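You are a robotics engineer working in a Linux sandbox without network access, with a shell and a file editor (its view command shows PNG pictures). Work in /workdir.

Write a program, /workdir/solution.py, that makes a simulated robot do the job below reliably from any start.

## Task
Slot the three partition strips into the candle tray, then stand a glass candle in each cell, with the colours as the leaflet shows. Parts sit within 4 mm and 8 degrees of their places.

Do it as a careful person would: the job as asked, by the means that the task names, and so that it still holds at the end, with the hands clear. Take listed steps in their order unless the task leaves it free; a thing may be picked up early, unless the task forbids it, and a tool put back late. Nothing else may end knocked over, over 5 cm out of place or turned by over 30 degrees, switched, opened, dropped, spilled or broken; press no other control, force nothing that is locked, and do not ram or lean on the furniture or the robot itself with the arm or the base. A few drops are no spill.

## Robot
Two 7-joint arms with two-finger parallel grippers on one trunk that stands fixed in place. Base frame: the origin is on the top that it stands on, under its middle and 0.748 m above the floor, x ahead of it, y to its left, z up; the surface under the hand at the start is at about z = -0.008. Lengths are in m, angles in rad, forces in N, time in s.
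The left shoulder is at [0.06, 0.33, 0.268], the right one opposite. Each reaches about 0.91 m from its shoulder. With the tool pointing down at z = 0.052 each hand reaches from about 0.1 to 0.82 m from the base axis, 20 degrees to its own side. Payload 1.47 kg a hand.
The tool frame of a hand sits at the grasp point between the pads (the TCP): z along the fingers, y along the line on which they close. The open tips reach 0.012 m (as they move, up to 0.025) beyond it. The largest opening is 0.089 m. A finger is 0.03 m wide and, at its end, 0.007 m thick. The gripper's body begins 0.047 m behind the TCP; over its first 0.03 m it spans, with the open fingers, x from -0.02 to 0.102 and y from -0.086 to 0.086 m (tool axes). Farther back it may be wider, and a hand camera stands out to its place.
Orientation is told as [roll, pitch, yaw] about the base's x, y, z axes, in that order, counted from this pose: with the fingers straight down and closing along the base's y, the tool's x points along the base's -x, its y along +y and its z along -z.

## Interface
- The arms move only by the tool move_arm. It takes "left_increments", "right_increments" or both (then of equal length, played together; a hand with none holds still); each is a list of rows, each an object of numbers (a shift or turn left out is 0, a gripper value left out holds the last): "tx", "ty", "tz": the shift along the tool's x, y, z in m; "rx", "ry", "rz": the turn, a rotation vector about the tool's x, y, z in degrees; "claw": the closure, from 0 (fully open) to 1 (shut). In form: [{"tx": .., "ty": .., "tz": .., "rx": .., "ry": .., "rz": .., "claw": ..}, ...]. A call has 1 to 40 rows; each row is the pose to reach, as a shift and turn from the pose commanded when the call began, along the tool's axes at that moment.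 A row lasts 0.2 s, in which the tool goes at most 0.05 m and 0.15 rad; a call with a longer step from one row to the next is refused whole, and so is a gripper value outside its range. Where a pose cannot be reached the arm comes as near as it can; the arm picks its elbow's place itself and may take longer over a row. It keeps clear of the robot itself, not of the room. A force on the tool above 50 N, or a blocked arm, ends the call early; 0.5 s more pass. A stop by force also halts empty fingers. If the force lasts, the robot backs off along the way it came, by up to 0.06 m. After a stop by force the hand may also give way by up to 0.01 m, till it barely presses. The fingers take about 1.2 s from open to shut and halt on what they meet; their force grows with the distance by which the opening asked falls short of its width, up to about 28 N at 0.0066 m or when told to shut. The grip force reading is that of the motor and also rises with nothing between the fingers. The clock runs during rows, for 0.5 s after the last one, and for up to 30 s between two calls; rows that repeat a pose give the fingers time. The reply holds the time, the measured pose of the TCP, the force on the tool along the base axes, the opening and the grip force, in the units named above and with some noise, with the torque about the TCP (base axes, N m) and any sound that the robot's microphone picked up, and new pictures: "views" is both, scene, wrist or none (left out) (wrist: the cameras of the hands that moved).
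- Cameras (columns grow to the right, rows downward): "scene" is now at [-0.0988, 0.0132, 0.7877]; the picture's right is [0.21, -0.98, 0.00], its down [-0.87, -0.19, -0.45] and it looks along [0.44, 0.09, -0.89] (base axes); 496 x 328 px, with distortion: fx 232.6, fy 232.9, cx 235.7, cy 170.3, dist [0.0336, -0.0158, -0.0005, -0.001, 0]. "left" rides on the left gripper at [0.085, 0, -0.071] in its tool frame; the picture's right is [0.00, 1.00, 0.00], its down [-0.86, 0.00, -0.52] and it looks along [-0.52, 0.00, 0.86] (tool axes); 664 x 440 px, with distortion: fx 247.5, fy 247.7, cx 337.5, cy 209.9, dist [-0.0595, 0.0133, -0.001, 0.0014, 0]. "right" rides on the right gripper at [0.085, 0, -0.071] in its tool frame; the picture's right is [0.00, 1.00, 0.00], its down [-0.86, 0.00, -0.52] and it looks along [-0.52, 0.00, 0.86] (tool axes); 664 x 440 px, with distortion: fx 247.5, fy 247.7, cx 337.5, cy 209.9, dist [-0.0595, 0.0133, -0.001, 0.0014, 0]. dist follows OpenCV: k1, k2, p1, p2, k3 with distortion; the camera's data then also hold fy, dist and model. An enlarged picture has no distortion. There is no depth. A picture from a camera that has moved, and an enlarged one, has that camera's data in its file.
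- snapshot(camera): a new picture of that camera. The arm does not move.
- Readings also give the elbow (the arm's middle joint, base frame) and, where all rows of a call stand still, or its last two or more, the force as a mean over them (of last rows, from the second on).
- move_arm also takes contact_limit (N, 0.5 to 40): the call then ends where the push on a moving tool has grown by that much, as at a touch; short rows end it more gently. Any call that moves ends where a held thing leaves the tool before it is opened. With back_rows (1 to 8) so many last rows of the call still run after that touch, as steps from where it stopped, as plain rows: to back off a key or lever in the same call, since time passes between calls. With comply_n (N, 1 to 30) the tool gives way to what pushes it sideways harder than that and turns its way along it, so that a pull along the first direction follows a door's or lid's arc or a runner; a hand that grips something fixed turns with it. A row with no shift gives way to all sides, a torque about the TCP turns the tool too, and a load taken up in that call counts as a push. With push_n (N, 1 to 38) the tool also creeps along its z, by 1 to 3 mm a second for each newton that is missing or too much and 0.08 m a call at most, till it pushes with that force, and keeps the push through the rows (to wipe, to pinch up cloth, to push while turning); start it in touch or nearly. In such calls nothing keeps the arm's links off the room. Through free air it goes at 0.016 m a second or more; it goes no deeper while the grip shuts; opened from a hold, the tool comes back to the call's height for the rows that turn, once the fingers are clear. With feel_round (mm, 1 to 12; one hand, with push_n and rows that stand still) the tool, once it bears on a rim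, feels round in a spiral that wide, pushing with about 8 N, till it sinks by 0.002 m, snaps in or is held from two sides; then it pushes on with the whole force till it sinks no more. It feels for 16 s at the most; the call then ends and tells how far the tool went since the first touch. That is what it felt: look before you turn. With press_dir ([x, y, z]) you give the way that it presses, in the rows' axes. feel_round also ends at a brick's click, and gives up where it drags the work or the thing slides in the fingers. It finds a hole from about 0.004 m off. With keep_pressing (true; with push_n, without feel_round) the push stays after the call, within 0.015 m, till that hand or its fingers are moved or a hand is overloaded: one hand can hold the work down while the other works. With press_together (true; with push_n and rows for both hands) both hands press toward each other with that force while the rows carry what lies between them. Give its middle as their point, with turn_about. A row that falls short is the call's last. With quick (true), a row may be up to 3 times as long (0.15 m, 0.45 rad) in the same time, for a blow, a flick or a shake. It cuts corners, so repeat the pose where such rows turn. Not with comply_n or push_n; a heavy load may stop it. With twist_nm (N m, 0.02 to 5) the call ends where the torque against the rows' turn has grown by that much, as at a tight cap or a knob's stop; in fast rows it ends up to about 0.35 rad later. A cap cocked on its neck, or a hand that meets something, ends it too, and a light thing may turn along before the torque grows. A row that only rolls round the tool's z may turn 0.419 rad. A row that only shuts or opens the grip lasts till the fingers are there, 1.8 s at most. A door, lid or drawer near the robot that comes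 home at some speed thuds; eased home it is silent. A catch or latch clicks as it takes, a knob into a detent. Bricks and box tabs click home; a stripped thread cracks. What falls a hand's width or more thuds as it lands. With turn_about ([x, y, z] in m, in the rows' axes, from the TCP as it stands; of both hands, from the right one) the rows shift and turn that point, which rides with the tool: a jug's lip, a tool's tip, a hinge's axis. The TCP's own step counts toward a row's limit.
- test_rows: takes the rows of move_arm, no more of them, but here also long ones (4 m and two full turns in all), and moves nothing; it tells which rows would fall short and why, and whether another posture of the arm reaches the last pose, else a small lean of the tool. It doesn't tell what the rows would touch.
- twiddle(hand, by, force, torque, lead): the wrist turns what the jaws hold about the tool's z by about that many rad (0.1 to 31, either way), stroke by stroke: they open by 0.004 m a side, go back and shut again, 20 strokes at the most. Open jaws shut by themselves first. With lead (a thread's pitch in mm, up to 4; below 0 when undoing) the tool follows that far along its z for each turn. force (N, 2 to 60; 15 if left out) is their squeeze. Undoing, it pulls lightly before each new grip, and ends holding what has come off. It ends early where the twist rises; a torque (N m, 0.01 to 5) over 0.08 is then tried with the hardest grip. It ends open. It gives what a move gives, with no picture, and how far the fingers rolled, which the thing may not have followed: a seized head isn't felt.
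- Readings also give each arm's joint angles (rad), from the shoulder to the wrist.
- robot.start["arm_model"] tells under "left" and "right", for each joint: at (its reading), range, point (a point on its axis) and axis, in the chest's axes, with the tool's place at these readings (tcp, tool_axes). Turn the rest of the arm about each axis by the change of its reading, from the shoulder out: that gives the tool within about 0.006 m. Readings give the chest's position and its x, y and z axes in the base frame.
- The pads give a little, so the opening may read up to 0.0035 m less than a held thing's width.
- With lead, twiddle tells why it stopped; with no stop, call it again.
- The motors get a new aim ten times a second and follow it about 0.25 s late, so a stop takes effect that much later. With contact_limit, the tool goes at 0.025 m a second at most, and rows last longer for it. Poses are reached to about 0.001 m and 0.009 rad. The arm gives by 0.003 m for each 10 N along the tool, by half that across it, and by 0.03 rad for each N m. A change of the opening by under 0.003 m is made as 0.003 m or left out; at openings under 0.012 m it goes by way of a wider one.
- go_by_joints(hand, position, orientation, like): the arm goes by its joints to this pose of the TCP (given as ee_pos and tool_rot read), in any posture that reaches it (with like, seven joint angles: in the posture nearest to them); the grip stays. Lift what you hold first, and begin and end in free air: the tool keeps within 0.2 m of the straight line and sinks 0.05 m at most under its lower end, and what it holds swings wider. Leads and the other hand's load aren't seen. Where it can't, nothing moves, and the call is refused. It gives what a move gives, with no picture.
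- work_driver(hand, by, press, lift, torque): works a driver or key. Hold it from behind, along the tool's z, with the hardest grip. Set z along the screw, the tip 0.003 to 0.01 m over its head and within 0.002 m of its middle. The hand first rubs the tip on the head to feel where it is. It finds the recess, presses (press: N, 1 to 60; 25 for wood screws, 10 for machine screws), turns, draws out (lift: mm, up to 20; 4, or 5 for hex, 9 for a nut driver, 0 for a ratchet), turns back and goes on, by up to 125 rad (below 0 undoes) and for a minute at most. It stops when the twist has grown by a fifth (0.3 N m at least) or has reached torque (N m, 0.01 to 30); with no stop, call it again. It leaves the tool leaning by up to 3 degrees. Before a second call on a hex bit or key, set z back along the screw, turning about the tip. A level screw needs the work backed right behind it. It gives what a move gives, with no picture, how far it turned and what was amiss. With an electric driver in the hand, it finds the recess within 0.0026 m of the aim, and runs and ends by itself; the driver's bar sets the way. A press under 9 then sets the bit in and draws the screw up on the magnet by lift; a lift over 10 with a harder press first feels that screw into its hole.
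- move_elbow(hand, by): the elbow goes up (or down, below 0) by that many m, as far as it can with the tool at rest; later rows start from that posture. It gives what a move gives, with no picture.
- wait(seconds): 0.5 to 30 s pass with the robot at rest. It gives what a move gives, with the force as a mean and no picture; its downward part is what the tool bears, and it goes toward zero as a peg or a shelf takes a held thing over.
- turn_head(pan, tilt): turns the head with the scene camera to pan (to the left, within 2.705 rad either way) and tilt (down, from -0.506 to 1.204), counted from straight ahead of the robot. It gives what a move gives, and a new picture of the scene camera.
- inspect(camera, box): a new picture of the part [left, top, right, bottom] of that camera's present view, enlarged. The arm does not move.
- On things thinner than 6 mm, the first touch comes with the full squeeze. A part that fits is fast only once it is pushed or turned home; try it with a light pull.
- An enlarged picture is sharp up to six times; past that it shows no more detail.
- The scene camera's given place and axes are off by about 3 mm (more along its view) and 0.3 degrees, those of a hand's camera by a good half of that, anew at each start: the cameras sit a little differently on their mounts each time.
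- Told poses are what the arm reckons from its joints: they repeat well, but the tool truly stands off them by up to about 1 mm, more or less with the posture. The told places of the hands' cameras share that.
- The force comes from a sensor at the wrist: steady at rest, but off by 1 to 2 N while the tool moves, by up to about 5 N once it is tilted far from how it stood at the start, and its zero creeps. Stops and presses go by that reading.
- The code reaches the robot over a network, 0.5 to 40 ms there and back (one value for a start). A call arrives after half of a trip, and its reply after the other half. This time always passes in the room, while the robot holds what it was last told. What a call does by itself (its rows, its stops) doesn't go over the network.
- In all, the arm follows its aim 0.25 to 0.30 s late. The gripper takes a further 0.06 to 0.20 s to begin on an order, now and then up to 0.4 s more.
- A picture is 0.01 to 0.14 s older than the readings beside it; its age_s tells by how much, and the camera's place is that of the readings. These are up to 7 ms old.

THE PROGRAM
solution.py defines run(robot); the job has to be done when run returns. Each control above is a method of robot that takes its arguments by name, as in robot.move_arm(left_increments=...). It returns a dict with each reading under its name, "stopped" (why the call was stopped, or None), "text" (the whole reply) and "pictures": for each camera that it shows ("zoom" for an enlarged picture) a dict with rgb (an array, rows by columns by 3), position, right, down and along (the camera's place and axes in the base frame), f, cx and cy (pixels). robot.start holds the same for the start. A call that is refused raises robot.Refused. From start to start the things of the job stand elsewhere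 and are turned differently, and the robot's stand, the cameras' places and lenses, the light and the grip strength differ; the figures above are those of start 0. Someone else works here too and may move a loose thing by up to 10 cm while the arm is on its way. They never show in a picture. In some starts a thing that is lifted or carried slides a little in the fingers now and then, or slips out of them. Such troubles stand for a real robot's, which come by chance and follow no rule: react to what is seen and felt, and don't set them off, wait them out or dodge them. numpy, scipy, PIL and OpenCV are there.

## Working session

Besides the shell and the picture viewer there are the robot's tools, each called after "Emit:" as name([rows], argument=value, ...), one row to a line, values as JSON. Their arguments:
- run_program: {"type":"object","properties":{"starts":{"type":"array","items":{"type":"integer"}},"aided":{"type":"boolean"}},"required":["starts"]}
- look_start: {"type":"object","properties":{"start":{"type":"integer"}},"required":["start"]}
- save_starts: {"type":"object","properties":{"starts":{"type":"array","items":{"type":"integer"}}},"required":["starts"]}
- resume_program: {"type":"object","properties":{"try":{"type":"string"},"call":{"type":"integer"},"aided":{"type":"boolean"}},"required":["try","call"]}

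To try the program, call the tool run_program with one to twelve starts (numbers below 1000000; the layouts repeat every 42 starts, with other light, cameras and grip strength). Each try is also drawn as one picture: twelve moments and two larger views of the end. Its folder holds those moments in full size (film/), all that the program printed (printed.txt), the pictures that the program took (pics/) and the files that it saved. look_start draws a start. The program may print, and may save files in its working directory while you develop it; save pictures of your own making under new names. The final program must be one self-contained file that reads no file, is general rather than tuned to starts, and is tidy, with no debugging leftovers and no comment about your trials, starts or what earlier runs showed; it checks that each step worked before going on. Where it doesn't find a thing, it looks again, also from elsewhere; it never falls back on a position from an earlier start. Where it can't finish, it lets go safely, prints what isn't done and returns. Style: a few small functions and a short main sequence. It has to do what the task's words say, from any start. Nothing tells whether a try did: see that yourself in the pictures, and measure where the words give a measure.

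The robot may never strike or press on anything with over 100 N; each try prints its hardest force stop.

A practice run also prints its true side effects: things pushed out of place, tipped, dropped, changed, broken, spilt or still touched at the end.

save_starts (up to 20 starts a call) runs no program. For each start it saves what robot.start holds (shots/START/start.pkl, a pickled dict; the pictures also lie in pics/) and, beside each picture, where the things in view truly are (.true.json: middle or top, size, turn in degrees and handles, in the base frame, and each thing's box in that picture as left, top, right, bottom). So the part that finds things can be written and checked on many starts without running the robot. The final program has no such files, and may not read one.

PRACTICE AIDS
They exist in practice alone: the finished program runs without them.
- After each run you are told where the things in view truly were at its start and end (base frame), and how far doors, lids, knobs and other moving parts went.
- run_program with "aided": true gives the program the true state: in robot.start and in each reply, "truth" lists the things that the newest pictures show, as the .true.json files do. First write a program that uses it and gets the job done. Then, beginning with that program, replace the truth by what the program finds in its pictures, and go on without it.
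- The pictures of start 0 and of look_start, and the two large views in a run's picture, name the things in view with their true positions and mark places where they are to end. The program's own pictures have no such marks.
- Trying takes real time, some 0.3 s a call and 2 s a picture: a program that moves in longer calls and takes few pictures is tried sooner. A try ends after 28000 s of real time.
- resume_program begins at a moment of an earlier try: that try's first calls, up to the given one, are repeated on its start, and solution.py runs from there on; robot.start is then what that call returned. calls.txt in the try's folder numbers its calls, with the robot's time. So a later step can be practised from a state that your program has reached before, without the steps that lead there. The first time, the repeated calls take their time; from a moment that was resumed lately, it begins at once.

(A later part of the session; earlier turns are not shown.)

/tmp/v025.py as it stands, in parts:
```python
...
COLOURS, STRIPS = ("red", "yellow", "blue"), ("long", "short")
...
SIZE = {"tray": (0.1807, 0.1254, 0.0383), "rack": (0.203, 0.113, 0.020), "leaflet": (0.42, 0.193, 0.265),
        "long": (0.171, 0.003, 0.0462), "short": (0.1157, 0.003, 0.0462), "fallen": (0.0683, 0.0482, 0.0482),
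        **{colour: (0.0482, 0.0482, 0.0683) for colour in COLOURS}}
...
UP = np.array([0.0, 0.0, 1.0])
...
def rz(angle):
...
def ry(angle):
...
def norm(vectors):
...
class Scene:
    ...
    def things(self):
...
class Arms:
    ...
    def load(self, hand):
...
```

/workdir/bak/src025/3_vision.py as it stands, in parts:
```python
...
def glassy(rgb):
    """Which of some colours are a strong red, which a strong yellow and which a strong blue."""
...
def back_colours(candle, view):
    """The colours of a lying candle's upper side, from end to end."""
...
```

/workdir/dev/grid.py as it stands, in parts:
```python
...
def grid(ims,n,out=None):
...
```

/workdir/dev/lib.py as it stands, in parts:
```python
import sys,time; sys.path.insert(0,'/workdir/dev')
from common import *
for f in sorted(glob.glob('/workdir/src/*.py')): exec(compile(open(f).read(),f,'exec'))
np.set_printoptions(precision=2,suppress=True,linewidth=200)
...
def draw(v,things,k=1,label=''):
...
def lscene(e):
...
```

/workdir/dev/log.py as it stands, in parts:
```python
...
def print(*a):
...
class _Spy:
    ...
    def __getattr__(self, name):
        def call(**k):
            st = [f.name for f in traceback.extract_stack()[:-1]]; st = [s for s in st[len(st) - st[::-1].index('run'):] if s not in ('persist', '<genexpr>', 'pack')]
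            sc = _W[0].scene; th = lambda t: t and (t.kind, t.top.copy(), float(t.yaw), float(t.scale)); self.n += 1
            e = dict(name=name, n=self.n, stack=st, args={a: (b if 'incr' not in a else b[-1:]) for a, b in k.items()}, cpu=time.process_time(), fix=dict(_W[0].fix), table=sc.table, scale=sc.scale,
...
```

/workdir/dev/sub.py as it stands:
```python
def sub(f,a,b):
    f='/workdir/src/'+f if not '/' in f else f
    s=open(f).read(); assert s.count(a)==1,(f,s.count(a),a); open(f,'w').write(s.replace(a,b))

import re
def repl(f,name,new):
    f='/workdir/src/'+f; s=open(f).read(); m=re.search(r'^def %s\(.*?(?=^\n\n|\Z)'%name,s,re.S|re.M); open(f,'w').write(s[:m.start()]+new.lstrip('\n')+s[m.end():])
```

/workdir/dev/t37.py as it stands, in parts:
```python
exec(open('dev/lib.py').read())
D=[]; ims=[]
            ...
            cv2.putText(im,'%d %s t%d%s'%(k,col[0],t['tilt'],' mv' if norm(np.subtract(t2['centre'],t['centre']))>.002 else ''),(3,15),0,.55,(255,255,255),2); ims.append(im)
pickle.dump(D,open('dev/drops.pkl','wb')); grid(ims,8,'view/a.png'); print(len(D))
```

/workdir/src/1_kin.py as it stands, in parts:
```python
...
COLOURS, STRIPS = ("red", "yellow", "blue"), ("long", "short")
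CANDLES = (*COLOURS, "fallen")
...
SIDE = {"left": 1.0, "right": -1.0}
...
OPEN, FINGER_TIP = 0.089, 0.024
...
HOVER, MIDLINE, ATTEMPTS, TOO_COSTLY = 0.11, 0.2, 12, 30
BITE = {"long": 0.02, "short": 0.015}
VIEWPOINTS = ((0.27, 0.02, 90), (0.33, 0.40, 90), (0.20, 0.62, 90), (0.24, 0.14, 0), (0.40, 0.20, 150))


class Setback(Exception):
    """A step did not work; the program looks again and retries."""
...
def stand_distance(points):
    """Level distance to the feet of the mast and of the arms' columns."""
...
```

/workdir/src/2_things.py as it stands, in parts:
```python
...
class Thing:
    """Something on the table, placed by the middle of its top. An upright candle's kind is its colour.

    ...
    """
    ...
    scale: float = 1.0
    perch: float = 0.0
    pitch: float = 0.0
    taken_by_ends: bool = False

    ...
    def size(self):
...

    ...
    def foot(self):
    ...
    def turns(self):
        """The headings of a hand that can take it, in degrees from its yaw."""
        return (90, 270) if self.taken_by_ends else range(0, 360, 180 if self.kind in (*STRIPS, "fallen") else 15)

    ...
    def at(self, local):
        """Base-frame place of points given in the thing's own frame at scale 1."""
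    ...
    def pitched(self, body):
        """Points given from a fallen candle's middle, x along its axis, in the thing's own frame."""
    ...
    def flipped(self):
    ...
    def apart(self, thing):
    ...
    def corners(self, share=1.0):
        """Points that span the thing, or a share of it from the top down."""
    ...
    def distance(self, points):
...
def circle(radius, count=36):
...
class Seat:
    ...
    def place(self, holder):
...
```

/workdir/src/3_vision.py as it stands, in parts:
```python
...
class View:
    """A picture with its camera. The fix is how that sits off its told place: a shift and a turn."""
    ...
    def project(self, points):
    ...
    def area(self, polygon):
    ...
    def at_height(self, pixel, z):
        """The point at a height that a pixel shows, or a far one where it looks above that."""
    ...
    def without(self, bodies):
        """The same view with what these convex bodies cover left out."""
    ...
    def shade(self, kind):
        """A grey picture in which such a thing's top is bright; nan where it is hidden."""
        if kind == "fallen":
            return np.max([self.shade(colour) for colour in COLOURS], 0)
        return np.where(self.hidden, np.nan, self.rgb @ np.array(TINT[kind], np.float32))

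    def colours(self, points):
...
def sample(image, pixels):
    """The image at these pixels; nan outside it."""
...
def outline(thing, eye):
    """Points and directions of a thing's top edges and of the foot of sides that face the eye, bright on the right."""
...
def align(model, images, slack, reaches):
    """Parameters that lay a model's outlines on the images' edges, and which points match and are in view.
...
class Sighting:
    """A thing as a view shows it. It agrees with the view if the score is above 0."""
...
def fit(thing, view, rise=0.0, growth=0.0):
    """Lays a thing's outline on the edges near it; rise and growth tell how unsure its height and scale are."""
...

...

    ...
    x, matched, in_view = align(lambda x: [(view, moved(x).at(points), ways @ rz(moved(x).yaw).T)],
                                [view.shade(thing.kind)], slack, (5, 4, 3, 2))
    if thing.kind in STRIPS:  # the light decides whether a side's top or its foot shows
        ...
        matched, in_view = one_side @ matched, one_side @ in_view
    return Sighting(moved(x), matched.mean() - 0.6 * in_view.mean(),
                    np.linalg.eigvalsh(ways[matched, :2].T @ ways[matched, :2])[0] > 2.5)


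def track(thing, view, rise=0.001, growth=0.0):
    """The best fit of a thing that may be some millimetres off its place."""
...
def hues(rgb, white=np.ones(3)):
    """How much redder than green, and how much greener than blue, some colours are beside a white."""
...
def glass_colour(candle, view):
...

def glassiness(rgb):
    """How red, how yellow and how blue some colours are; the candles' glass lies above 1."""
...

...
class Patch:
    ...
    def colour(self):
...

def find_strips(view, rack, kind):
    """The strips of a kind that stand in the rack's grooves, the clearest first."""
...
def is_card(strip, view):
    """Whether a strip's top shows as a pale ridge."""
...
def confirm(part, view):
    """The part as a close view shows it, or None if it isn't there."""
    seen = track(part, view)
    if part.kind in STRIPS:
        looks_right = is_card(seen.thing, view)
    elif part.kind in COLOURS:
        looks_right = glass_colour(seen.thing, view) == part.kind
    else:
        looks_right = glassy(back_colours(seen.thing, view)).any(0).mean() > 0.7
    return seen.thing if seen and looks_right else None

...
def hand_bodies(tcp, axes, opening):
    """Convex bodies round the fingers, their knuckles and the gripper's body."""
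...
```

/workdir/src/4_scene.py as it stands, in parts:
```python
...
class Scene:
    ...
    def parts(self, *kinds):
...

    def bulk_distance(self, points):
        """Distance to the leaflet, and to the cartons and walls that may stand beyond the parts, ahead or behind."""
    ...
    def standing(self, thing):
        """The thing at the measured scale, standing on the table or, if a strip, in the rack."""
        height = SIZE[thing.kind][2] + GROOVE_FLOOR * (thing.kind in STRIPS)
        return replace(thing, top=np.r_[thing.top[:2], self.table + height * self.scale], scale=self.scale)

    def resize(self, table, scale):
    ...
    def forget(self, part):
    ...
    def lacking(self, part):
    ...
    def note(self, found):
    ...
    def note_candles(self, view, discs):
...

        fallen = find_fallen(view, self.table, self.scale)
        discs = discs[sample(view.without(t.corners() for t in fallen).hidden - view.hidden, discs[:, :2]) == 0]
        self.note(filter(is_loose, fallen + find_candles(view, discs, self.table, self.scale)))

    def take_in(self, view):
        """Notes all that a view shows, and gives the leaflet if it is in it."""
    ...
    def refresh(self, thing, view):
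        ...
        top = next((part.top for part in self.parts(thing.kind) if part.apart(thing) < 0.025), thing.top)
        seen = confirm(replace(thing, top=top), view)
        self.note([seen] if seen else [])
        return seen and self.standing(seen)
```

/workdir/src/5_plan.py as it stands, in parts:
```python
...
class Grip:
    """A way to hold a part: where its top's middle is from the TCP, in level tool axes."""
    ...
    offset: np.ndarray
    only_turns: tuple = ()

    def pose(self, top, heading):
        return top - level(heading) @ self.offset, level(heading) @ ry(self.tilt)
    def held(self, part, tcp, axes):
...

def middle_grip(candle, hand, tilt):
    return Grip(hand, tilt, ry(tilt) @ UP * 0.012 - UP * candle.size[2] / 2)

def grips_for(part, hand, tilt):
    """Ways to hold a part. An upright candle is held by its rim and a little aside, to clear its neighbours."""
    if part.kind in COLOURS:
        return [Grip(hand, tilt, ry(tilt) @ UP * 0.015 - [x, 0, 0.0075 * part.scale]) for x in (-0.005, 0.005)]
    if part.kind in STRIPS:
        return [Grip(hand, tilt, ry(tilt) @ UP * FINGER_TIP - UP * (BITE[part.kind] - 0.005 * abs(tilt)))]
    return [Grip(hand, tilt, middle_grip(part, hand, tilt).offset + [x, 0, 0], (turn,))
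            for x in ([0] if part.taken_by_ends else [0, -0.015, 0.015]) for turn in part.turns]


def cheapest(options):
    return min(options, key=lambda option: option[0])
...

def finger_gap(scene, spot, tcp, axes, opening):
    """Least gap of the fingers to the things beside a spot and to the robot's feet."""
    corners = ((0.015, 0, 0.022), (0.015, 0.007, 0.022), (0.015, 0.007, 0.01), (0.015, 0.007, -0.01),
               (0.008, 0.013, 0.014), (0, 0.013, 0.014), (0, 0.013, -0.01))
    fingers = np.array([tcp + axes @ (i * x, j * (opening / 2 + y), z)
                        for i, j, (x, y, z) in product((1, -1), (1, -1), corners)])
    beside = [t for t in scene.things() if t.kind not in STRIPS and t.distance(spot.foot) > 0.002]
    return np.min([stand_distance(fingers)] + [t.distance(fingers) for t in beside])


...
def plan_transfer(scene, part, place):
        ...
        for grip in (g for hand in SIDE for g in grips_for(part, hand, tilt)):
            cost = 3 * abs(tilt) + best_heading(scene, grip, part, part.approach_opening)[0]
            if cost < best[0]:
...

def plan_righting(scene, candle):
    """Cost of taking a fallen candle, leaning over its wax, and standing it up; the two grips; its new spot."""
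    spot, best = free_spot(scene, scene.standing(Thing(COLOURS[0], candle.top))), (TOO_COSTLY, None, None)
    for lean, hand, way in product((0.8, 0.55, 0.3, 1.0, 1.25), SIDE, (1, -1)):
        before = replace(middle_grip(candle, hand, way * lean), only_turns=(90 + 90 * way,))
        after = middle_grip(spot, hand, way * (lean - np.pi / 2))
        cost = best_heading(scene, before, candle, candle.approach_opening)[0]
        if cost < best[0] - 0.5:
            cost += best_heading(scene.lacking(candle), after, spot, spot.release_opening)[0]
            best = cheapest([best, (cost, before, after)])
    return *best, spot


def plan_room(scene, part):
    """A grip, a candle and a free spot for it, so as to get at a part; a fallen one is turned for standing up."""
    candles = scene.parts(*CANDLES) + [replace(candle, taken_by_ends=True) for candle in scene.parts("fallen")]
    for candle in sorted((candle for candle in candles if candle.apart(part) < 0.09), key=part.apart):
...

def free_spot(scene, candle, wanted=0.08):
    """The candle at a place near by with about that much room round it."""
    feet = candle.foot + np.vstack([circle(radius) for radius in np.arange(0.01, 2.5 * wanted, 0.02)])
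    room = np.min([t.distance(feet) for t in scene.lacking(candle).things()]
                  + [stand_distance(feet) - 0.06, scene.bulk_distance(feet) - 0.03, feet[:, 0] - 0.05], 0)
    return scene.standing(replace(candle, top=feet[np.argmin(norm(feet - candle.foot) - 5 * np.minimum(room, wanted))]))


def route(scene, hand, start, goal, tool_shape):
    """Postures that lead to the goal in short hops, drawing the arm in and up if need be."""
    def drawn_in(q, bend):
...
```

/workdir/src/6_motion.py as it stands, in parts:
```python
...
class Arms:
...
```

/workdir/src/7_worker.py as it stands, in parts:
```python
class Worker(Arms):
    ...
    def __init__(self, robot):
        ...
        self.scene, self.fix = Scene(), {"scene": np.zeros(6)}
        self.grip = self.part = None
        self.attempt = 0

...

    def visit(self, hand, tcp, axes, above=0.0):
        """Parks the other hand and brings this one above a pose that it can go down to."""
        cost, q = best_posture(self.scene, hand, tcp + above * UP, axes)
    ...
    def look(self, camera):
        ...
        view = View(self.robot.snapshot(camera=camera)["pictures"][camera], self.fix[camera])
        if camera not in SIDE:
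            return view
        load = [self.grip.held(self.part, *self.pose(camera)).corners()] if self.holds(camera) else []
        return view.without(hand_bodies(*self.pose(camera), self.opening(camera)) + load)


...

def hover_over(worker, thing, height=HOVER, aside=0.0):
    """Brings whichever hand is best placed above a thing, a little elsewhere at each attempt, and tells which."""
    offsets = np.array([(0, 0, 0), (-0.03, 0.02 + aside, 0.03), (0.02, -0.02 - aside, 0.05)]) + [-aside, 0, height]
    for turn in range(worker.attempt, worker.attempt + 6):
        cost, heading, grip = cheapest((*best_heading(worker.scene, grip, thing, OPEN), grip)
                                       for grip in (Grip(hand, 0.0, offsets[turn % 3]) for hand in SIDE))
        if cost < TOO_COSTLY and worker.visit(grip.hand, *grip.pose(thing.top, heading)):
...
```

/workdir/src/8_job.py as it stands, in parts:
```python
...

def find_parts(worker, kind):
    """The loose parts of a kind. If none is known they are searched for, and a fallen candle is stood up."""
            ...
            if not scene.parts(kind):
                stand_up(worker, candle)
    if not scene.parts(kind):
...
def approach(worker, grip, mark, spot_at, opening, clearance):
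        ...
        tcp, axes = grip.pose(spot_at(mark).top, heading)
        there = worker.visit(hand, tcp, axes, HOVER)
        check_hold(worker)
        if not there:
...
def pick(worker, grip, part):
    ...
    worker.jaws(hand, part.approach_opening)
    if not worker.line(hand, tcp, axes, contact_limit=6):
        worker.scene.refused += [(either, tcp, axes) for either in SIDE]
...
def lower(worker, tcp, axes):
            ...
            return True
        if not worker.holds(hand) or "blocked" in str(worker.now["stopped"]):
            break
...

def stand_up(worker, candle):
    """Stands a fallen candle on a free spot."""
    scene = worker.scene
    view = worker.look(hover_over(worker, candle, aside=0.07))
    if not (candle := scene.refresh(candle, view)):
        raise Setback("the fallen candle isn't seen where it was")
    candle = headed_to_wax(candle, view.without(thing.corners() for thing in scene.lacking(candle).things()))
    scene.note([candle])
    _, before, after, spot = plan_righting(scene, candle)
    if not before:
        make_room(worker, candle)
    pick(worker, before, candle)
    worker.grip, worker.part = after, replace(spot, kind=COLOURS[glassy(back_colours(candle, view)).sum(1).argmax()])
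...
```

View /workdir/view/a.png

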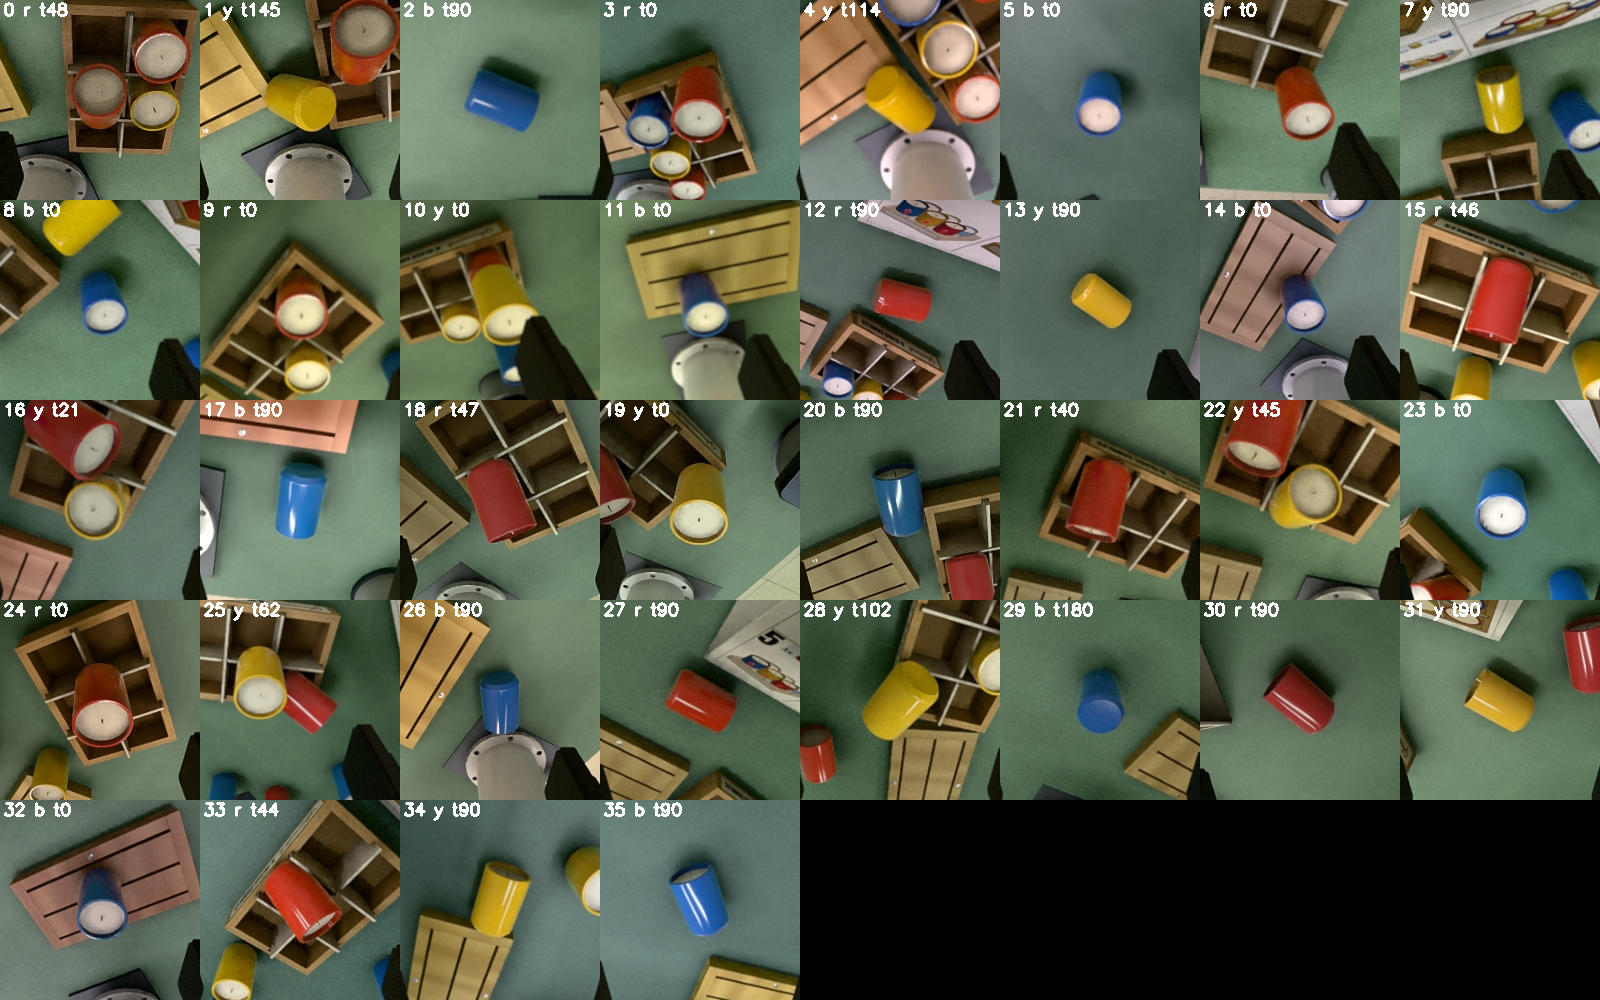

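```bash
cd /workdir; cat > /tmp/e3.py <<'E'
import sys,re; sys.path.insert(0,'/workdir/dev')
from sub import *
T='2_things.py'; V='3_vision.py'
sub(T,'''    perch: float = 0.0
''','''    colour: str = ""
    perch: float = 0.0
''')
sub(V,'''        if kind == "fallen":
            return np.max([self.shade(colour) for colour in COLOURS], 0)
''','')
sub(V,'[view.shade(thing.kind)], slack, (5, 4, 3, 2))','[view.shade(thing.colour or thing.kind)], slack, (5, 4, 3, 2))')
s=open('/workdir/src/'+V).read(); a=s.index('def glassiness'); b=s.index('def find_strips')
new='''def glassiness(rgb, colour):
    """How strongly of a colour some pixels are; the candles' glass lies above 1."""
    warm, sunny = hues(rgb + 17)
    return {"red": warm / 0.42, "yellow": sunny / 0.7 * (abs(warm) < 0.3 * sunny), "blue": -2 * (warm + sunny)}[colour]


def likeness(rgb, glass):
    """How much of a glass's hue some colours have, whatever their brightness."""
    hue = np.array(hues(glass))
    return hue @ hues(rgb * glass.max() / (rgb.max(-1, keepdims=True) + 0.1)) / (hue @ hue)


@dataclass
class Patch:
    """A patch of glass in a view: its middle pixel, its colour, and a candle that might show there."""
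    pixel: np.ndarray
    rgb: np.ndarray
    candle: Thing


def glass_patches(view, like, least):
    """The patches that could be such a candle, where the view looks down steeply; least is a share of its end's area."""
    rgb = cv2.GaussianBlur(np.float32(view.rgb), (0, 0), 0.6)
    patches, radius, glass = [], like.width / 2, glassiness(rgb, like.colour) * (view.hidden == 0)
    for strength in (0.8, 1.0, 1.4):
        _, labels, measures, _ = cv2.connectedComponentsWithStats(np.uint8(glass > strength))
        for label in 1 + np.flatnonzero(measures[1:, cv2.CC_STAT_AREA] > 50):
            corner, extent, (area,) = np.split(measures[label], [2, 4])
            pixel = corner + (extent - 1) / 2
            middle = view.at_height(pixel, like.top[2] - radius)
            due, candle = view.area(middle + circle(radius)), replace(like, top=middle + radius * UP)
            if (view.place[2] > 0.75 * norm(view.place - middle) and area > least * due and extent.max() ** 2 < 9 * due
                    and all(candle.apart(patch.candle) > 0.006 for patch in patches)):
                patches.append(Patch(pixel, np.median(rgb[labels == label], 0), candle))
    return patches


def find_fallen(view, like):
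    """The candles of a colour that lie flat on the table."""
    fallen, back = [], list(product(np.linspace(-0.026, 0.026, 9), np.linspace(-0.015, 0.015, 7), [-0.003]))
    for patch in glass_patches(view, like, 0.9):
        best = max(fit(replace(patch.candle, yaw=yaw), view) for yaw in np.arange(12) * np.pi / 12)
        best = max(track(best.thing, view), track(best.thing.flipped(), view))
        if best and best.score > 0.15 and np.mean(likeness(view.colours(best.thing.at(back)), patch.rgb) > 0.4) > 0.7:
            fallen.append(best.thing)
    return fallen


def fit_askew(candle, views, reaches):
    """Lays a fallen candle's outline on its edges in several views, at any height and pitch."""
    def moved(x):
        return replace(candle, top=candle.top + x[:3], perch=candle.perch + x[2],
                       yaw=candle.yaw + x[3], pitch=candle.pitch + x[4])

    def lines(candle, view):
        points, ways = outline(candle, view.place)
        return view, candle.at(points), ways @ rz(candle.yaw).T

    x, matched, in_view = align(lambda x: [lines(moved(x), view) for view in views],
                                [view.shade(candle.colour) for view in views],
                                np.array([0.005, 0.005, 0.008, 0.2, 0.2]), reaches)
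    return Sighting(moved(x), matched.mean() - 0.3 * in_view.mean(), True)


def waxiness(candle, views, glass):
    """How much like wax a candle's head end looks where it faces a view; below 0 if like its glass."""
    length, width, _ = SIZE["fallen"]
    end = candle.at(candle.pitched(circle(width / 4)[:, ::-1] + [length / 2, 0, 0]))
    axis = rz(candle.yaw) @ ry(candle.pitch)[0]
    return np.nansum([(0.62 - likeness(np.median(view.colours(end), 0), glass))
                      * max(axis @ (view.place - end[0]) / norm(view.place - end[0]), 0) ** 0.5
                      for view in views if sample(view.hidden, view.project(end)).mean() < 0.3])


def find_askew(rough, views):
    """A candle near a rough place, however it rests, from two close views; or None. Its yaw is toward its wax."""
    patches = [min(glass_patches(view, rough, 0.2), key=lambda patch: rough.apart(patch.candle), default=None)
               for view in views]
    if not all(patches):
        return None
    heights = rough.foot[2] - rough.perch + np.arange(0.02, 0.11, 0.004)
    rays = np.array([[view.at_height(patch.pixel, z) for z in heights] for view, patch in zip(views, patches)])
    top = rays[:, norm(rays[0] - rays[1]).argmin()].mean(0) + UP * rough.width / 2
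    guesses = [replace(rough, top=top, perch=rough.perch + top[2] - rough.top[2], yaw=turn * step, pitch=pitch)
               for pitch, step, turns in ((0, np.pi / 6, 6), (0.75, np.pi / 5, 10), (1.4, np.pi / 2, 4)) for turn in range(turns)]
    seen = sorted(fit_askew(guess, views, (12, 8, 5, 3)) for guess in guesses)[-3:]
    seen = [fit_askew(thing, views, (4, 3, 2)) for one in seen for thing in (one.thing, one.thing.flipped())]
    return max(seen, key=lambda one: one.score + waxiness(one.thing, views, patches[0].rgb))


'''
open('/workdir/src/'+V,'w').write(s[:a]+new+s[b:])
E
python /tmp/e3.py; cat > dev/t38.py <<'E'
exec(open('dev/lib.py').read())
from multiprocessing import Pool
D=pickle.load(open('dev/drops.pkl','rb'))
def mk(d): v=View.__new__(View); v.__dict__=dict(d); return v
def one(k):
    d=D[k]; S=lscene(d['e']); c=np.array(d['t']['centre']); rng=np.random.default_rng(k)
    V=[mk(x).without(t.corners() for t in S.things() if t.kind==d['col'] and norm((t.top-c)[:2])>.025) for x in d['views']]
    rough=Thing('fallen',np.r_[c[:2]+rng.normal(0,.008,2),S.table+.0482*S.scale+.03],0.,S.scale,d['col'],.03); t0=time.process_time()
    s=find_askew(rough,V); dt=time.process_time()-t0; th=getattr(s,'thing',s); ims=[]
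    for v in V:
        p=v.project(c).astype(int)+140; im=cv2.copyMakeBorder(draw(v,[th] if th else []),200,200,200,200,0)[p[1]:p[1]+120,p[0]:p[0]+120].copy(); cv2.putText(im,str(k),(2,12),0,.45,(255,255,255),1); ims.append(im)
    if not th: return '%d none'%k,ims,None
    err=(th.top-UP*th.width/2-c)*1000; tilt=np.degrees(np.arccos(np.sin(th.pitch)))
    return '%d %s tilt %d/%.0f err %s score %.2f %.1fs %s'%(k,d['col'][0],d['t']['tilt'],tilt,err.round(0),getattr(s,'score',0),dt,'BAD' if norm(err)>4 or abs(tilt-d['t']['tilt'])>7 else ''),ims,th and th.__dict__
with Pool(2) as p: R=p.map(one,range(len(D)),1)
print('\n'.join(r[0] for r in R)); grid([i for r in R for i in r[1]],14,'view/a.png'); pickle.dump([r[2] for r in R],open('dev/dropfits.pkl','wb'))
E
python dev/t38.py
```

```text
0 r tilt 48/47 err [ 2.  1. -0.] score 0.55 0.6s 
1 y tilt 145/146 err [ 1.  1. -1.] score 0.58 0.6s 
2 b tilt 90/89 err [ 0. -0. -1.] score 0.58 0.6s 
3 r tilt 0/1 err [0. 2. 0.] score 0.45 0.6s 
4 y tilt 117/118 err [1. 1. 0.] score 0.53 0.6s 
5 b tilt 0/0 err [-0.  1.  2.] score 0.49 0.6s 
6 none
7 y tilt 90/86 err [ 1. -0.  1.] score 0.40 0.6s 
8 b tilt 0/1 err [-0. -0.  0.] score 0.47 0.6s 
9 r tilt 0/0 err [-0.  0.  2.] score 0.32 0.6s 
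10 y tilt 0/133 err [-23.   3. -45.] score 0.08 0.6s BAD
11 b tilt 0/4 err [-1.  1.  1.] score 0.14 0.6s 
12 r tilt 90/94 err [-1. -1. -3.] score 0.48 0.6s 
13 y tilt 90/90 err [-1.  1. -1.] score 0.53 0.6s 
14 b tilt 0/0 err [-1.  1.  1.] score 0.21 0.6s 
15 r tilt 46/46 err [-1. -0.  0.] score 0.45 0.6s 
16 y tilt 21/31 err [-2. 11. -2.] score 0.21 0.5s BAD
17 b tilt 90/90 err [ 1.  1. -1.] score 0.59 0.5s 
18 r tilt 47/128 err [-0.  1.  0.] score 0.34 0.6s BAD
19 y tilt 0/0 err [ 1.  0. -1.] score 0.61 0.5s 
20 b tilt 90/88 err [ 1.  0. -1.] score 0.45 0.5s 
21 r tilt 40/40 err [1. 0. 1.] score 0.57 0.5s 
22 y tilt 45/44 err [ 0. -0. -1.] score 0.44 0.5s 
23 b tilt 0/1 err [ 1. -0.  0.] score 0.62 0.5s 
24 r tilt 0/0 err [0. 0. 0.] score 0.57 0.5s 
25 y tilt 62/0 err [-22.  65.  28.] score 0.51 0.5s BAD
26 b tilt 90/91 err [0. 1. 0.] score 0.52 0.5s 
27 r tilt 90/90 err [ 1. -1.  1.] score 0.50 0.5s 
28 y tilt 102/98 err [ 0. -0. -1.] score 0.55 0.5s 
29 b tilt 180/179 err [1. 1. 0.] score 0.65 0.5s 
30 r tilt 90/96 err [2. 2. 1.] score 0.52 0.5s 
31 y tilt 90/96 err [0. 2. 1.] score 0.48 0.6s 
32 b tilt 0/0 err [-1.  1.  1.] score 0.17 0.5s 
33 r tilt 44/135 err [-1. -2. -2.] score 0.42 0.5s BAD
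34 y tilt 90/90 err [ 2.  1. -0.] score 0.56 0.5s 
35 b tilt 90/89 err [-0.  1. -2.] score 0.58 0.5s 
```

View /workdir/view/a.png

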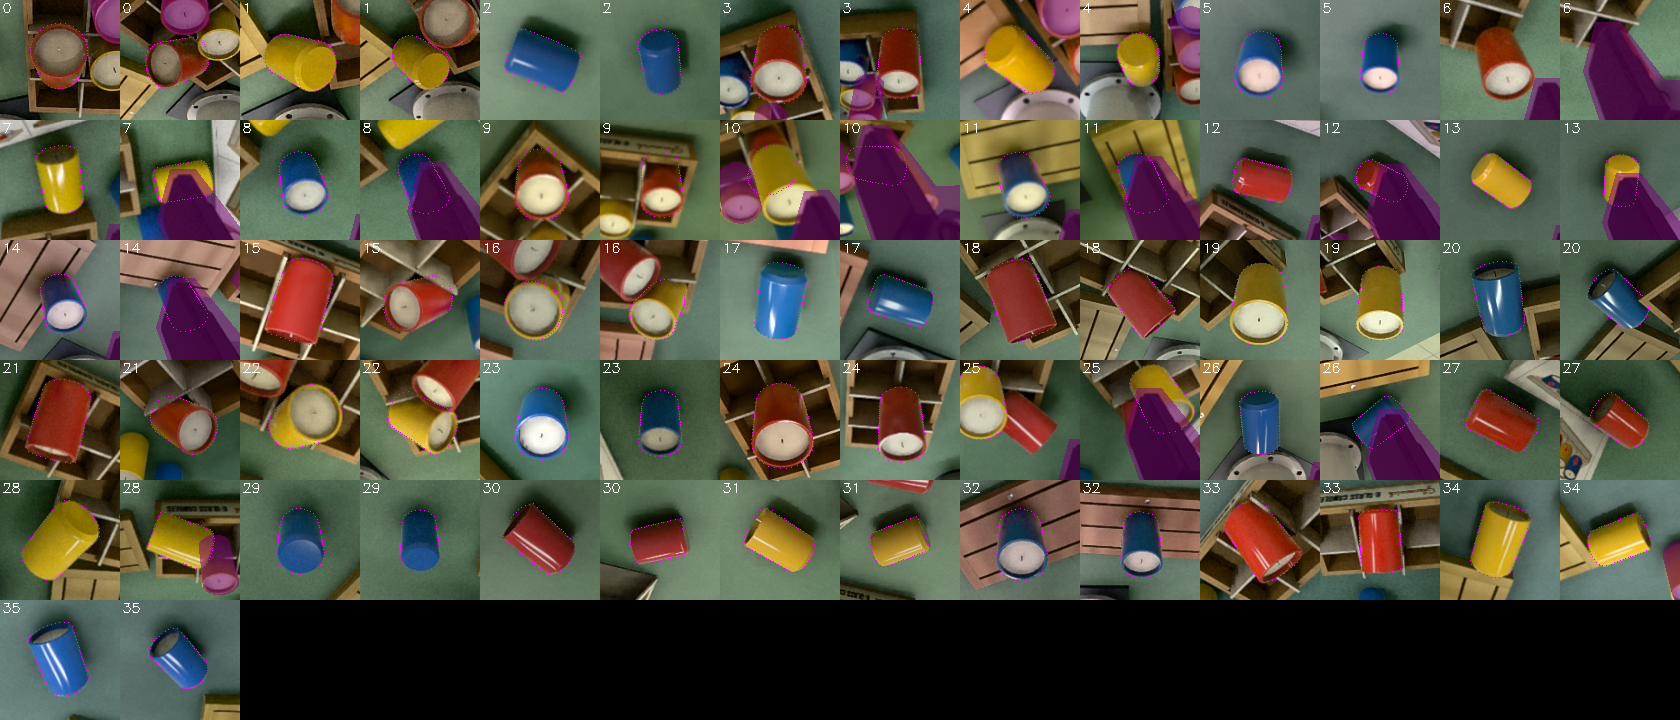

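```bash
cd /workdir; cat > /tmp/e4.py <<'E'
import sys,re; sys.path.insert(0,'/workdir/dev')
from sub import *
K,T,V,S,P,M,W,J='1_kin.py 2_things.py 3_vision.py 4_scene.py 5_plan.py 6_motion.py 7_worker.py 8_job.py'.split()
sub(K,'''BITE = {"long": 0.02, "short": 0.015}
''','''BITE = {"long": 0.02, "short": 0.015}
ANY_TURN = tuple(range(0, 360, 15))
''')
sub(T,'''return (90, 270) if self.taken_by_ends else range(0, 360, 180 if self.kind in (*STRIPS, "fallen") else 15)''',
 '''return ANY_TURN if self.kind in COLOURS else (90, 270) if self.taken_by_ends else (0, 180)''')
# vision
sub(V,'''    return Sighting(moved(x), matched.mean() - 0.6 * in_view.mean(),''','''    return Sighting(moved(x), matched.mean() - (0.3 if thing.perch else 0.6) * in_view.mean(),''')
repl(V,'waxiness','''
def waxiness(candle, view, glass):
    """How clearly a view shows a fallen candle's head end as wax; below 0 if it looks like the glass."""
    length, width, _ = SIZE["fallen"]
    end = candle.at(candle.pitched(circle(width / 4)[:, ::-1] + [length / 2, 0, 0]))
    facing = rz(candle.yaw) @ ry(candle.pitch)[0] @ (view.place - end[0]) / norm(view.place - end[0])
    if facing > 0 and candle.pitch > -0.3 and sample(view.hidden, view.project(end)).mean() < 0.3:
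        return facing * (0.62 - likeness(np.median(view.colours(end), 0), glass))
    return 0.0
''')
repl(V,'find_askew','''
def find_askew(rough, views):
    """The candle that some close views show near a rough place, however it rests, headed to its wax; or None."""
    sights = [(view, min(patches, key=lambda patch: rough.apart(patch.candle)))
              for view in views if (patches := glass_patches(view, rough, 0.2))]
    if len(sights) < 2:
        return None
    heights = rough.foot[2] - rough.perch + np.arange(0.02, 0.12, 0.004)
    rays = np.array([[view.at_height(patch.pixel, z) for z in heights] for view, patch in sights])
    middles = np.median(rays, 0)
    top = middles[norm(rays - middles).sum(0).argmin()] + UP * rough.width / 2
    rough = replace(rough, top=top, perch=rough.perch + top[2] - rough.top[2])
    coarse = sorted(fit_askew(replace(rough, yaw=np.radians(yaw), pitch=pitch), views, (12, 8, 5, 3))
                    for pitch, step in ((0.0, 40), (0.75, 36), (1.4, 90)) for yaw in range(0, 360, step))
    fine = [fit_askew(candle, views, (4, 3, 2)) for seen in coarse[-3:] for candle in (seen.thing, seen.thing.flipped())]
    glass = np.median([patch.rgb for _, patch in sights], 0)
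    best = max(fine, key=lambda seen: seen.score + np.mean([waxiness(seen.thing, view, glass) for view in views]))
    return best.thing if best.score > 0.1 else None
''')
sub(V,'''    if part.kind in STRIPS:
        looks_right = is_card(seen.thing, view)
    elif part.kind in COLOURS:
        looks_right = glass_colour(seen.thing, view) == part.kind
    else:
        looks_right = glassy(back_colours(seen.thing, view)).any(0).mean() > 0.7
''','''    if part.kind in STRIPS:
        looks_right = is_card(seen.thing, view)
    else:
        looks_right = part.kind in ("fallen", glass_colour(seen.thing, view))
''')
# scene
sub(S,'''        return replace(thing, top=np.r_[thing.top[:2], self.table + height * self.scale], scale=self.scale)
''','''        return replace(thing, top=np.r_[thing.top[:2], self.table + thing.perch + height * self.scale], scale=self.scale)

    def lying(self, colour, perch=0.0):
        return self.standing(Thing("fallen", UP, colour=colour, perch=perch))

    def settled(self, candle):
        """A measured candle, set plainly flat or upright if it all but is."""
        x, y, rise = rz(candle.yaw) @ ry(candle.pitch)[0]
        if rise > 0.99 and candle.perch < 0.018 and self.tray.distance(candle.foot) > 0:
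            return self.standing(Thing(candle.colour, candle.top))
        if abs(rise) < 0.15 and candle.perch < 0.004:
            return self.standing(replace(candle, yaw=np.arctan2(y, x), perch=0.0, pitch=0.0))
        return replace(candle, yaw=np.arctan2(y, x), pitch=np.arcsin(rise if abs(rise) < 0.99 else np.sign(rise)))
''')
sub(S,'''        fallen = find_fallen(view, self.table, self.scale)
''','''        fallen = [candle for colour in COLOURS for candle in find_fallen(view, self.lying(colour))]
''')
sub(S,'''    def take_in(self, view):''','''    def unexplained(self, view, colour):
        """The view without the leaflet and the known candles of a colour."""
        return view.without(t.corners() for t in self.things() if t.kind in (colour, "leaflet") or t.colour == colour)

    def take_in(self, view):''')
sub(S,'''        seen = confirm(replace(thing, top=top), view)
''','''        thing = self.standing(replace(thing, top=top))
        self.forget(thing)
        seen = confirm(thing, view)
''')
# plan
repl(P,'middle_grip','''
def axis_grip(candle, hand, tilt, turns, along=0.0, way=1):
    """Holds a candle at a point of its axis, that far from its middle toward its wax, which lies that way."""
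    to_wax = -ry(candle.pitch)[0] * [way, 1, 1]
    return Grip(hand, tilt, ry(tilt) @ UP * 0.012 - UP * candle.size[2] / 2 - along * to_wax, turns)
''')
repl(P,'grips_for','''
def grips_for(part, hand, tilt):
    """Ways to hold a part. An upright candle is held by its rim and a little aside, to clear its neighbours."""
    if part.kind in COLOURS:
        return [Grip(hand, tilt, ry(tilt) @ UP * 0.015 - [x, 0, 0.0075 * part.scale]) for x in (-0.005, 0.005)]
    if part.kind in STRIPS:
        bite = BITE[part.kind] - 0.005 * abs(tilt)
        return [Grip(hand, tilt, ry(tilt) @ UP * FINGER_TIP - [x, 0, bite], cost=20 * abs(x)) for x in (0, -0.03, 0.03)]
    return [axis_grip(replace(part, pitch=0.0), hand, tilt, (turn,), along)
            for along in ([0] if part.taken_by_ends else [0, -0.015, 0.015]) for turn in part.turns]
''')
sub(P,'''    only_turns: tuple = ()
''','''    only_turns: tuple = ()
    cost: float = 0.0
''')
sub(P,'cost = 3 * abs(tilt) + best_heading(scene, grip, part, part.approach_opening)[0]','cost = 3 * abs(tilt) + grip.cost + best_heading(scene, grip, part, part.approach_opening)[0]')
repl(P,'finger_gap','''
def finger_gap(scene, spot, tcp, axes, opening):
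    """Least gap of the fingers to the things beside a spot and to the robot's feet."""
    finger = np.array([*product((0.003, 0.009, 0.015), (0, 0.007), [0.022]), (0.015, 0.007, 0.01), (0.015, 0.007, -0.01),
                       (0.008, 0.013, 0.014), (0, 0.013, 0.014), (0, 0.013, -0.01)]) + [0, opening / 2, 0]
    fingers = tcp + np.vstack([finger * [i, j, 1] for i, j in product((1, -1), (1, -1))]) @ axes.T
    beside = [t for t in scene.things() if spot.perch or t.kind not in STRIPS and t.distance(spot.foot) > 0.002]
    return np.min([stand_distance(fingers)] + [t.distance(fingers) for t in beside])
''')
repl(P,'plan_righting','''
def plan_righting(scene, candle):
    """Cost of standing a fallen candle up, or of laying it flat if its wax is down; the two grips; its new spot."""
    spot, best = free_spot(scene, candle), (TOO_COSTLY, None, None)
    if candle.pitch > -0.3:
        spot = scene.standing(Thing(candle.colour, spot.top, pitch=np.pi / 2))
    swing, along = spot.pitch - candle.pitch, 0.027 * np.sin(candle.pitch)
    for lean, hand, way in product(np.unique(swing * np.array([0, 0.2, 0.35, 0.5, 0.64, 0.8])), SIDE, (1, -1)):
        before = axis_grip(candle, hand, way * lean, ANY_TURN if abs(candle.pitch) > 1.5 else (90 + 90 * way,), along, way)
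        after = axis_grip(spot, hand, way * (lean - swing), ANY_TURN, along, way)
        cost = best_heading(scene, before, candle, candle.approach_opening)[0]
        if cost < best[0] - 0.5:
            cost += best_heading(scene.lacking(candle), after, spot, spot.release_opening)[0]
            best = cheapest([best, (cost, before, after)])
    return *best, spot
''')
sub(P,'''    candles = scene.parts(*CANDLES) + [replace(candle, taken_by_ends=True) for candle in scene.parts("fallen")]''',
'''    candles = scene.parts(*CANDLES) + [replace(t, taken_by_ends=True) for t in scene.parts("fallen") if not t.pitch]''')
repl(P,'free_spot','''
def free_spot(scene, candle, wanted=0.08):
    """The candle on the table near by, with about that much room round it."""
    steps = np.vstack([circle(radius) for radius in np.arange(0.01, 2.5 * wanted, 0.02)])
    feet = candle.foot - candle.perch * UP + steps
    room = np.min([t.distance(feet) for t in scene.lacking(candle).things()]
                  + [stand_distance(feet) - 0.06, scene.bulk_distance(feet) - 0.03, feet[:, 0] - 0.05], 0)
    best = feet[np.argmin(norm(steps) - 5 * np.minimum(room, wanted))]
    return scene.standing(replace(candle, top=best, perch=0.0, pitch=0.0))
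''')
# worker
sub(W,'''        self.grip = self.part = None
''','''        self.grip = self.part = self.last_view = None
''')
sub(W,'''    def visit(self, hand, tcp, axes, above=0.0):
        """Parks the other hand and brings this one above a pose that it can go down to."""''','''    def visit(self, hand, tcp, axes, above=0.0):
        """Parks the other hand and brings this one above a pose that it can go down to with its present opening."""''')
sub(W,'''        if camera not in SIDE:
            return view
        load = [self.grip.held(self.part, *self.pose(camera)).corners()] if self.holds(camera) else []
        return view.without(hand_bodies(*self.pose(camera), self.opening(camera)) + load)
''','''        if camera in SIDE:
            load = [self.grip.held(self.part, *self.pose(camera)).corners()] if self.holds(camera) else []
            view = view.without(hand_bodies(*self.pose(camera), self.opening(camera)) + load)
        self.last_view = view
        return view
''')
sub(W,'''def hover_over(worker, thing, height=HOVER, aside=0.0):''','''def hover_over(worker, thing, height=HOVER):''')
sub(W,'''np.array([(0, 0, 0), (-0.03, 0.02 + aside, 0.03), (0.02, -0.02 - aside, 0.05)]) + [-aside, 0, height]''','''np.array([(0, 0, 0), (-0.03, 0.02, 0.03), (0.02, -0.02, 0.05)]) + height * UP
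    turns = ANY_TURN if thing.kind == "fallen" or thing.kind not in STRIPS else ()''')
sub(W,'''    turns = ANY_TURN if thing.kind == "fallen" or thing.kind not in STRIPS else ()''','''    turns = () if thing.kind in STRIPS else ANY_TURN''')
sub(W,'''    for turn in range(worker.attempt, worker.attempt + 6):
        cost, heading, grip = cheapest((*best_heading(worker.scene, grip, thing, OPEN), grip)
                                       for grip in (Grip(hand, 0.0, offsets[turn % 3]) for hand in SIDE))''','''    for count in range(worker.attempt, worker.attempt + 6):
        cost, heading, grip = cheapest((*best_heading(worker.scene, grip, thing, OPEN), grip)
                                       for grip in (Grip(hand, 0.0, offsets[count % 3], turns) for hand in SIDE))''')
repl(W,'find_parts','''
def examine(worker, rough):
    """Looks at a fallen or stray candle from several sides. Notes and gives it as it rests, if it is there."""
    scene, hand = worker.scene, hover_over(worker, rough, HOVER + 0.02)
    (tcp, axes), views = worker.aim[hand], [worker.look(hand)]
    for step in ((0.06, 0, 0), (-0.05, 0.09, 0), (-0.05, -0.09, 0)):
        if worker.visit(hand, tcp + axes @ step, axes):
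            views.append(worker.look(hand))
    scene.forget(rough)
    candle = find_askew(rough, [scene.unexplained(view, rough.colour) for view in views])
    if candle:
        scene.note([candle := scene.settled(candle)])
    return candle


def find_stray(worker, colour):
    """Examines glass of a colour that the last view shows where no candle is known, and tells whether it is one."""
    scene = worker.scene
    patches = glass_patches(scene.unexplained(worker.last_view, colour), scene.lying(colour, perch=0.03), 0.3)
    return any(examine(worker, patch.candle) for patch in patches if scene.bulk_distance(patch.candle.top) > 0)


def find_parts(worker, kind):
    """The loose parts of a kind. If none is known they are searched for; a dropped candle is stood on the table."""
    scene = worker.scene
    if kind in STRIPS and not scene.parts(kind) and survey(worker, lambda: scene.rack):
        look_in_rack(worker, kind)
    if kind in COLOURS:
        if worker.attempt:
            find_stray(worker, kind)
        survey(worker, lambda: scene.parts(kind) or scene.fallen(kind) or find_stray(worker, kind))
        for candle in scene.fallen(kind):
            if candle.perch or not scene.parts(kind):
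                stand_up(worker, candle)
    if not scene.parts(kind):
        raise Setback("no such part stands ready")
    return scene.parts(kind)
''')
sub(S,'''    def bulk_distance(self, points):''','''    def fallen(self, colour):
        return [part for part in self.loose if part.colour == colour]

    def bulk_distance(self, points):''')
# job
sub(J,'''        there = worker.visit(hand, tcp, axes, HOVER)
''','''        lowest = 0.0 if worker.grip else clearance
        there = worker.visit(hand, tcp + lowest * UP, axes, HOVER - lowest)
''')
sub(J,'''    if not worker.line(hand, tcp, axes, contact_limit=6):''','''    if not worker.can_reach(hand, tcp, axes):
        worker.scene.refused.append((hand, tcp, axes))
        raise Setback(f"the {hand} hand doesn't get down to it")
    if not worker.line(hand, tcp, axes, contact_limit=6):''')
sub(J,'''        if not worker.holds(hand) or "blocked" in str(worker.now["stopped"]):''','''        if not worker.holds(hand) or "blocked" in str(worker.now["stopped"]) or norm(aim - tcp[:2]) > 0.005:''')
repl(J,'stand_up','''
def stand_up(worker, candle):
    """Stands a fallen candle on a free spot; one with its wax down is first laid flat."""
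    candle = examine(worker, candle)
    if candle and candle.kind == "fallen":
        _, before, after, spot = plan_righting(worker.scene, candle)
        if not before:
            make_room(worker, candle)
        pick(worker, before, candle)
        worker.grip, worker.part = after, spot
        put_down(worker, spot)
''')
E
python /tmp/e4.py; grep -n "glassy\|back_colours\|headed_to_wax\|middle_grip" src/*.py; sed -i 's/th = lambda t: t and (t.kind, t.top.copy(), float(t.yaw), float(t.scale))/th = lambda t: t and (t.kind, t.top.copy(), float(t.yaw), float(t.scale), t.colour, float(t.perch), float(t.pitch))/' dev/log.py; python dev/t38.py | grep "BAD\|none"; cat > dev/t39.py <<'E'
exec(open('dev/lib.py').read())
from multiprocessing import Pool
D=pickle.load(open('dev/drops.pkl','rb')); F=pickle.load(open('dev/dropfits.pkl','rb'))
def one(k):
    if not F[k]: return ''
    S=lscene(D[k]['e']); c=S.settled(Thing(**F[k])); S.note([c]); t0=time.process_time()
    if c.kind!='fallen': return '%d plain'%k
    cost,b,a,spot=plan_righting(S,c)
    return '%d tilt %d perch %.0f: '%(k,D[k]['t']['tilt'],c.perch*1000)+('%.1f %s %.2f>%.2f %s'%(cost,b.hand[0],b.tilt,a.tilt,spot.kind) if b else 'NONE room=%s'%((p:=plan_room(S,c)) and p[1].kind))+' %.0fs'%(time.process_time()-t0)
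with Pool(2) as p: print(' | '.join(p.map(one,range(len(D)),1)))
E
python dev/t39.py
```

```text
src/8_job.py:199:    candle = headed_to_wax(candle, view.without(thing.corners() for thing in scene.lacking(candle).things()))
src/8_job.py:205:    worker.grip, worker.part = after, replace(spot, kind=COLOURS[glassy(back_colours(candle, view)).sum(1).argmax()])
6 none
10 none
16 y tilt 21/27 err [ 4. 15. -6.] score 0.00 0.6s BAD
25 y tilt 62/0 err [-22.  65.  28.] score 0.00 0.6s BAD
0 tilt 48 perch 40: NONE room=None 3s | 1 tilt 145 perch 19: 1.2 r -0.00>0.98 fallen 0s | 2 tilt 90 perch 0: 0.5 r -0.31>1.26 blue 0s | 3 tilt 0 perch 47: 0.1 l 0.00>0.00 red 0s | 4 tilt 117 perch 17: NONE room=None 3s | 5 plain |  | 7 tilt 90 perch 0: 0.5 l -0.31>1.26 yellow 0s | 8 plain | 9 tilt 0 perch 16: 0.6 l 0.00>0.00 red 0s |  | 11 tilt 0 perch 31: NONE room=fallen 3s | 12 tilt 90 perch 0: 0.4 l -0.55>1.02 red 0s | 13 tilt 90 perch 0: NONE room=fallen 2s | 14 tilt 0 perch 29: 0.0 r 0.00>0.00 blue 0s | 15 tilt 46 perch 36: 0.1 r -0.00>0.81 red 0s | 16 tilt 21 perch 30: 0.3 l 0.00>-0.47 yellow 0s | 17 tilt 90 perch 0: 1.7 r -0.31>1.26 blue 0s | 18 tilt 47 perch 39: 0.2 l 0.00>-0.72 red 0s | 19 tilt 0 perch 49: 0.1 l 0.00>0.00 yellow 0s | 20 tilt 90 perch 0: NONE room=fallen 4s | 21 tilt 40 perch 36: 0.1 l 0.00>-0.71 red 0s | 22 tilt 45 perch 35: 0.2 l 0.00>-0.76 yellow 0s | 23 plain | 24 tilt 0 perch 60: 0.0 l 0.00>0.00 red 0s | 25 tilt 62 perch 60: 0.0 l 0.00>0.00 yellow 0s | 26 tilt 90 perch 0: NONE room=fallen 3s | 27 tilt 90 perch 0: NONE room=fallen 3s | 28 tilt 102 perch 42: 0.2 l -0.87>0.87 yellow 1s | 29 tilt 180 perch 10: 0.3 l -0.31>1.26 fallen 1s | 30 tilt 90 perch 0: NONE room=fallen 3s | 31 tilt 90 perch 0: 0.7 l -0.31>1.26 yellow 0s | 32 tilt 0 perch 30: 0.2 l 0.00>0.00 blue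 0s | 33 tilt 44 perch 33: 0.1 l 0.00>-0.78 red 0s | 34 tilt 90 perch 0: 0.6 r -0.31>1.26 yellow 0s | 35 tilt 90 perch 0: 0.2 l -0.31>1.26 blue 0sTraceback (most recent call last):
  File "/tmp/e4.py", line 167, in <module>
    repl(W,'find_parts','''
    ~~~~^^^^^^^^^^^^^^^^^^^
    def examine(worker, rough):
    ^^^^^^^^^^^^^^^^^^^^^^^^^^^
    ...<34 lines>...
        return scene.parts(kind)
        ^^^^^^^^^^^^^^^^^^^^^^^^
    ''')
    ^^^^
  File "/workdir/dev/sub.py", line 7, in repl
    f='/workdir/src/'+f; s=open(f).read(); m=re.search(r'^def %s\(.*?(?=^\n\n|\Z)'%name,s,re.S|re.M); open(f,'w').write(s[:m.start()]+new.lstrip('\n')+s[m.end():])
                                                                                                                           ^^^^^^^
AttributeError: 'NoneType' object has no attribute 'start'
```

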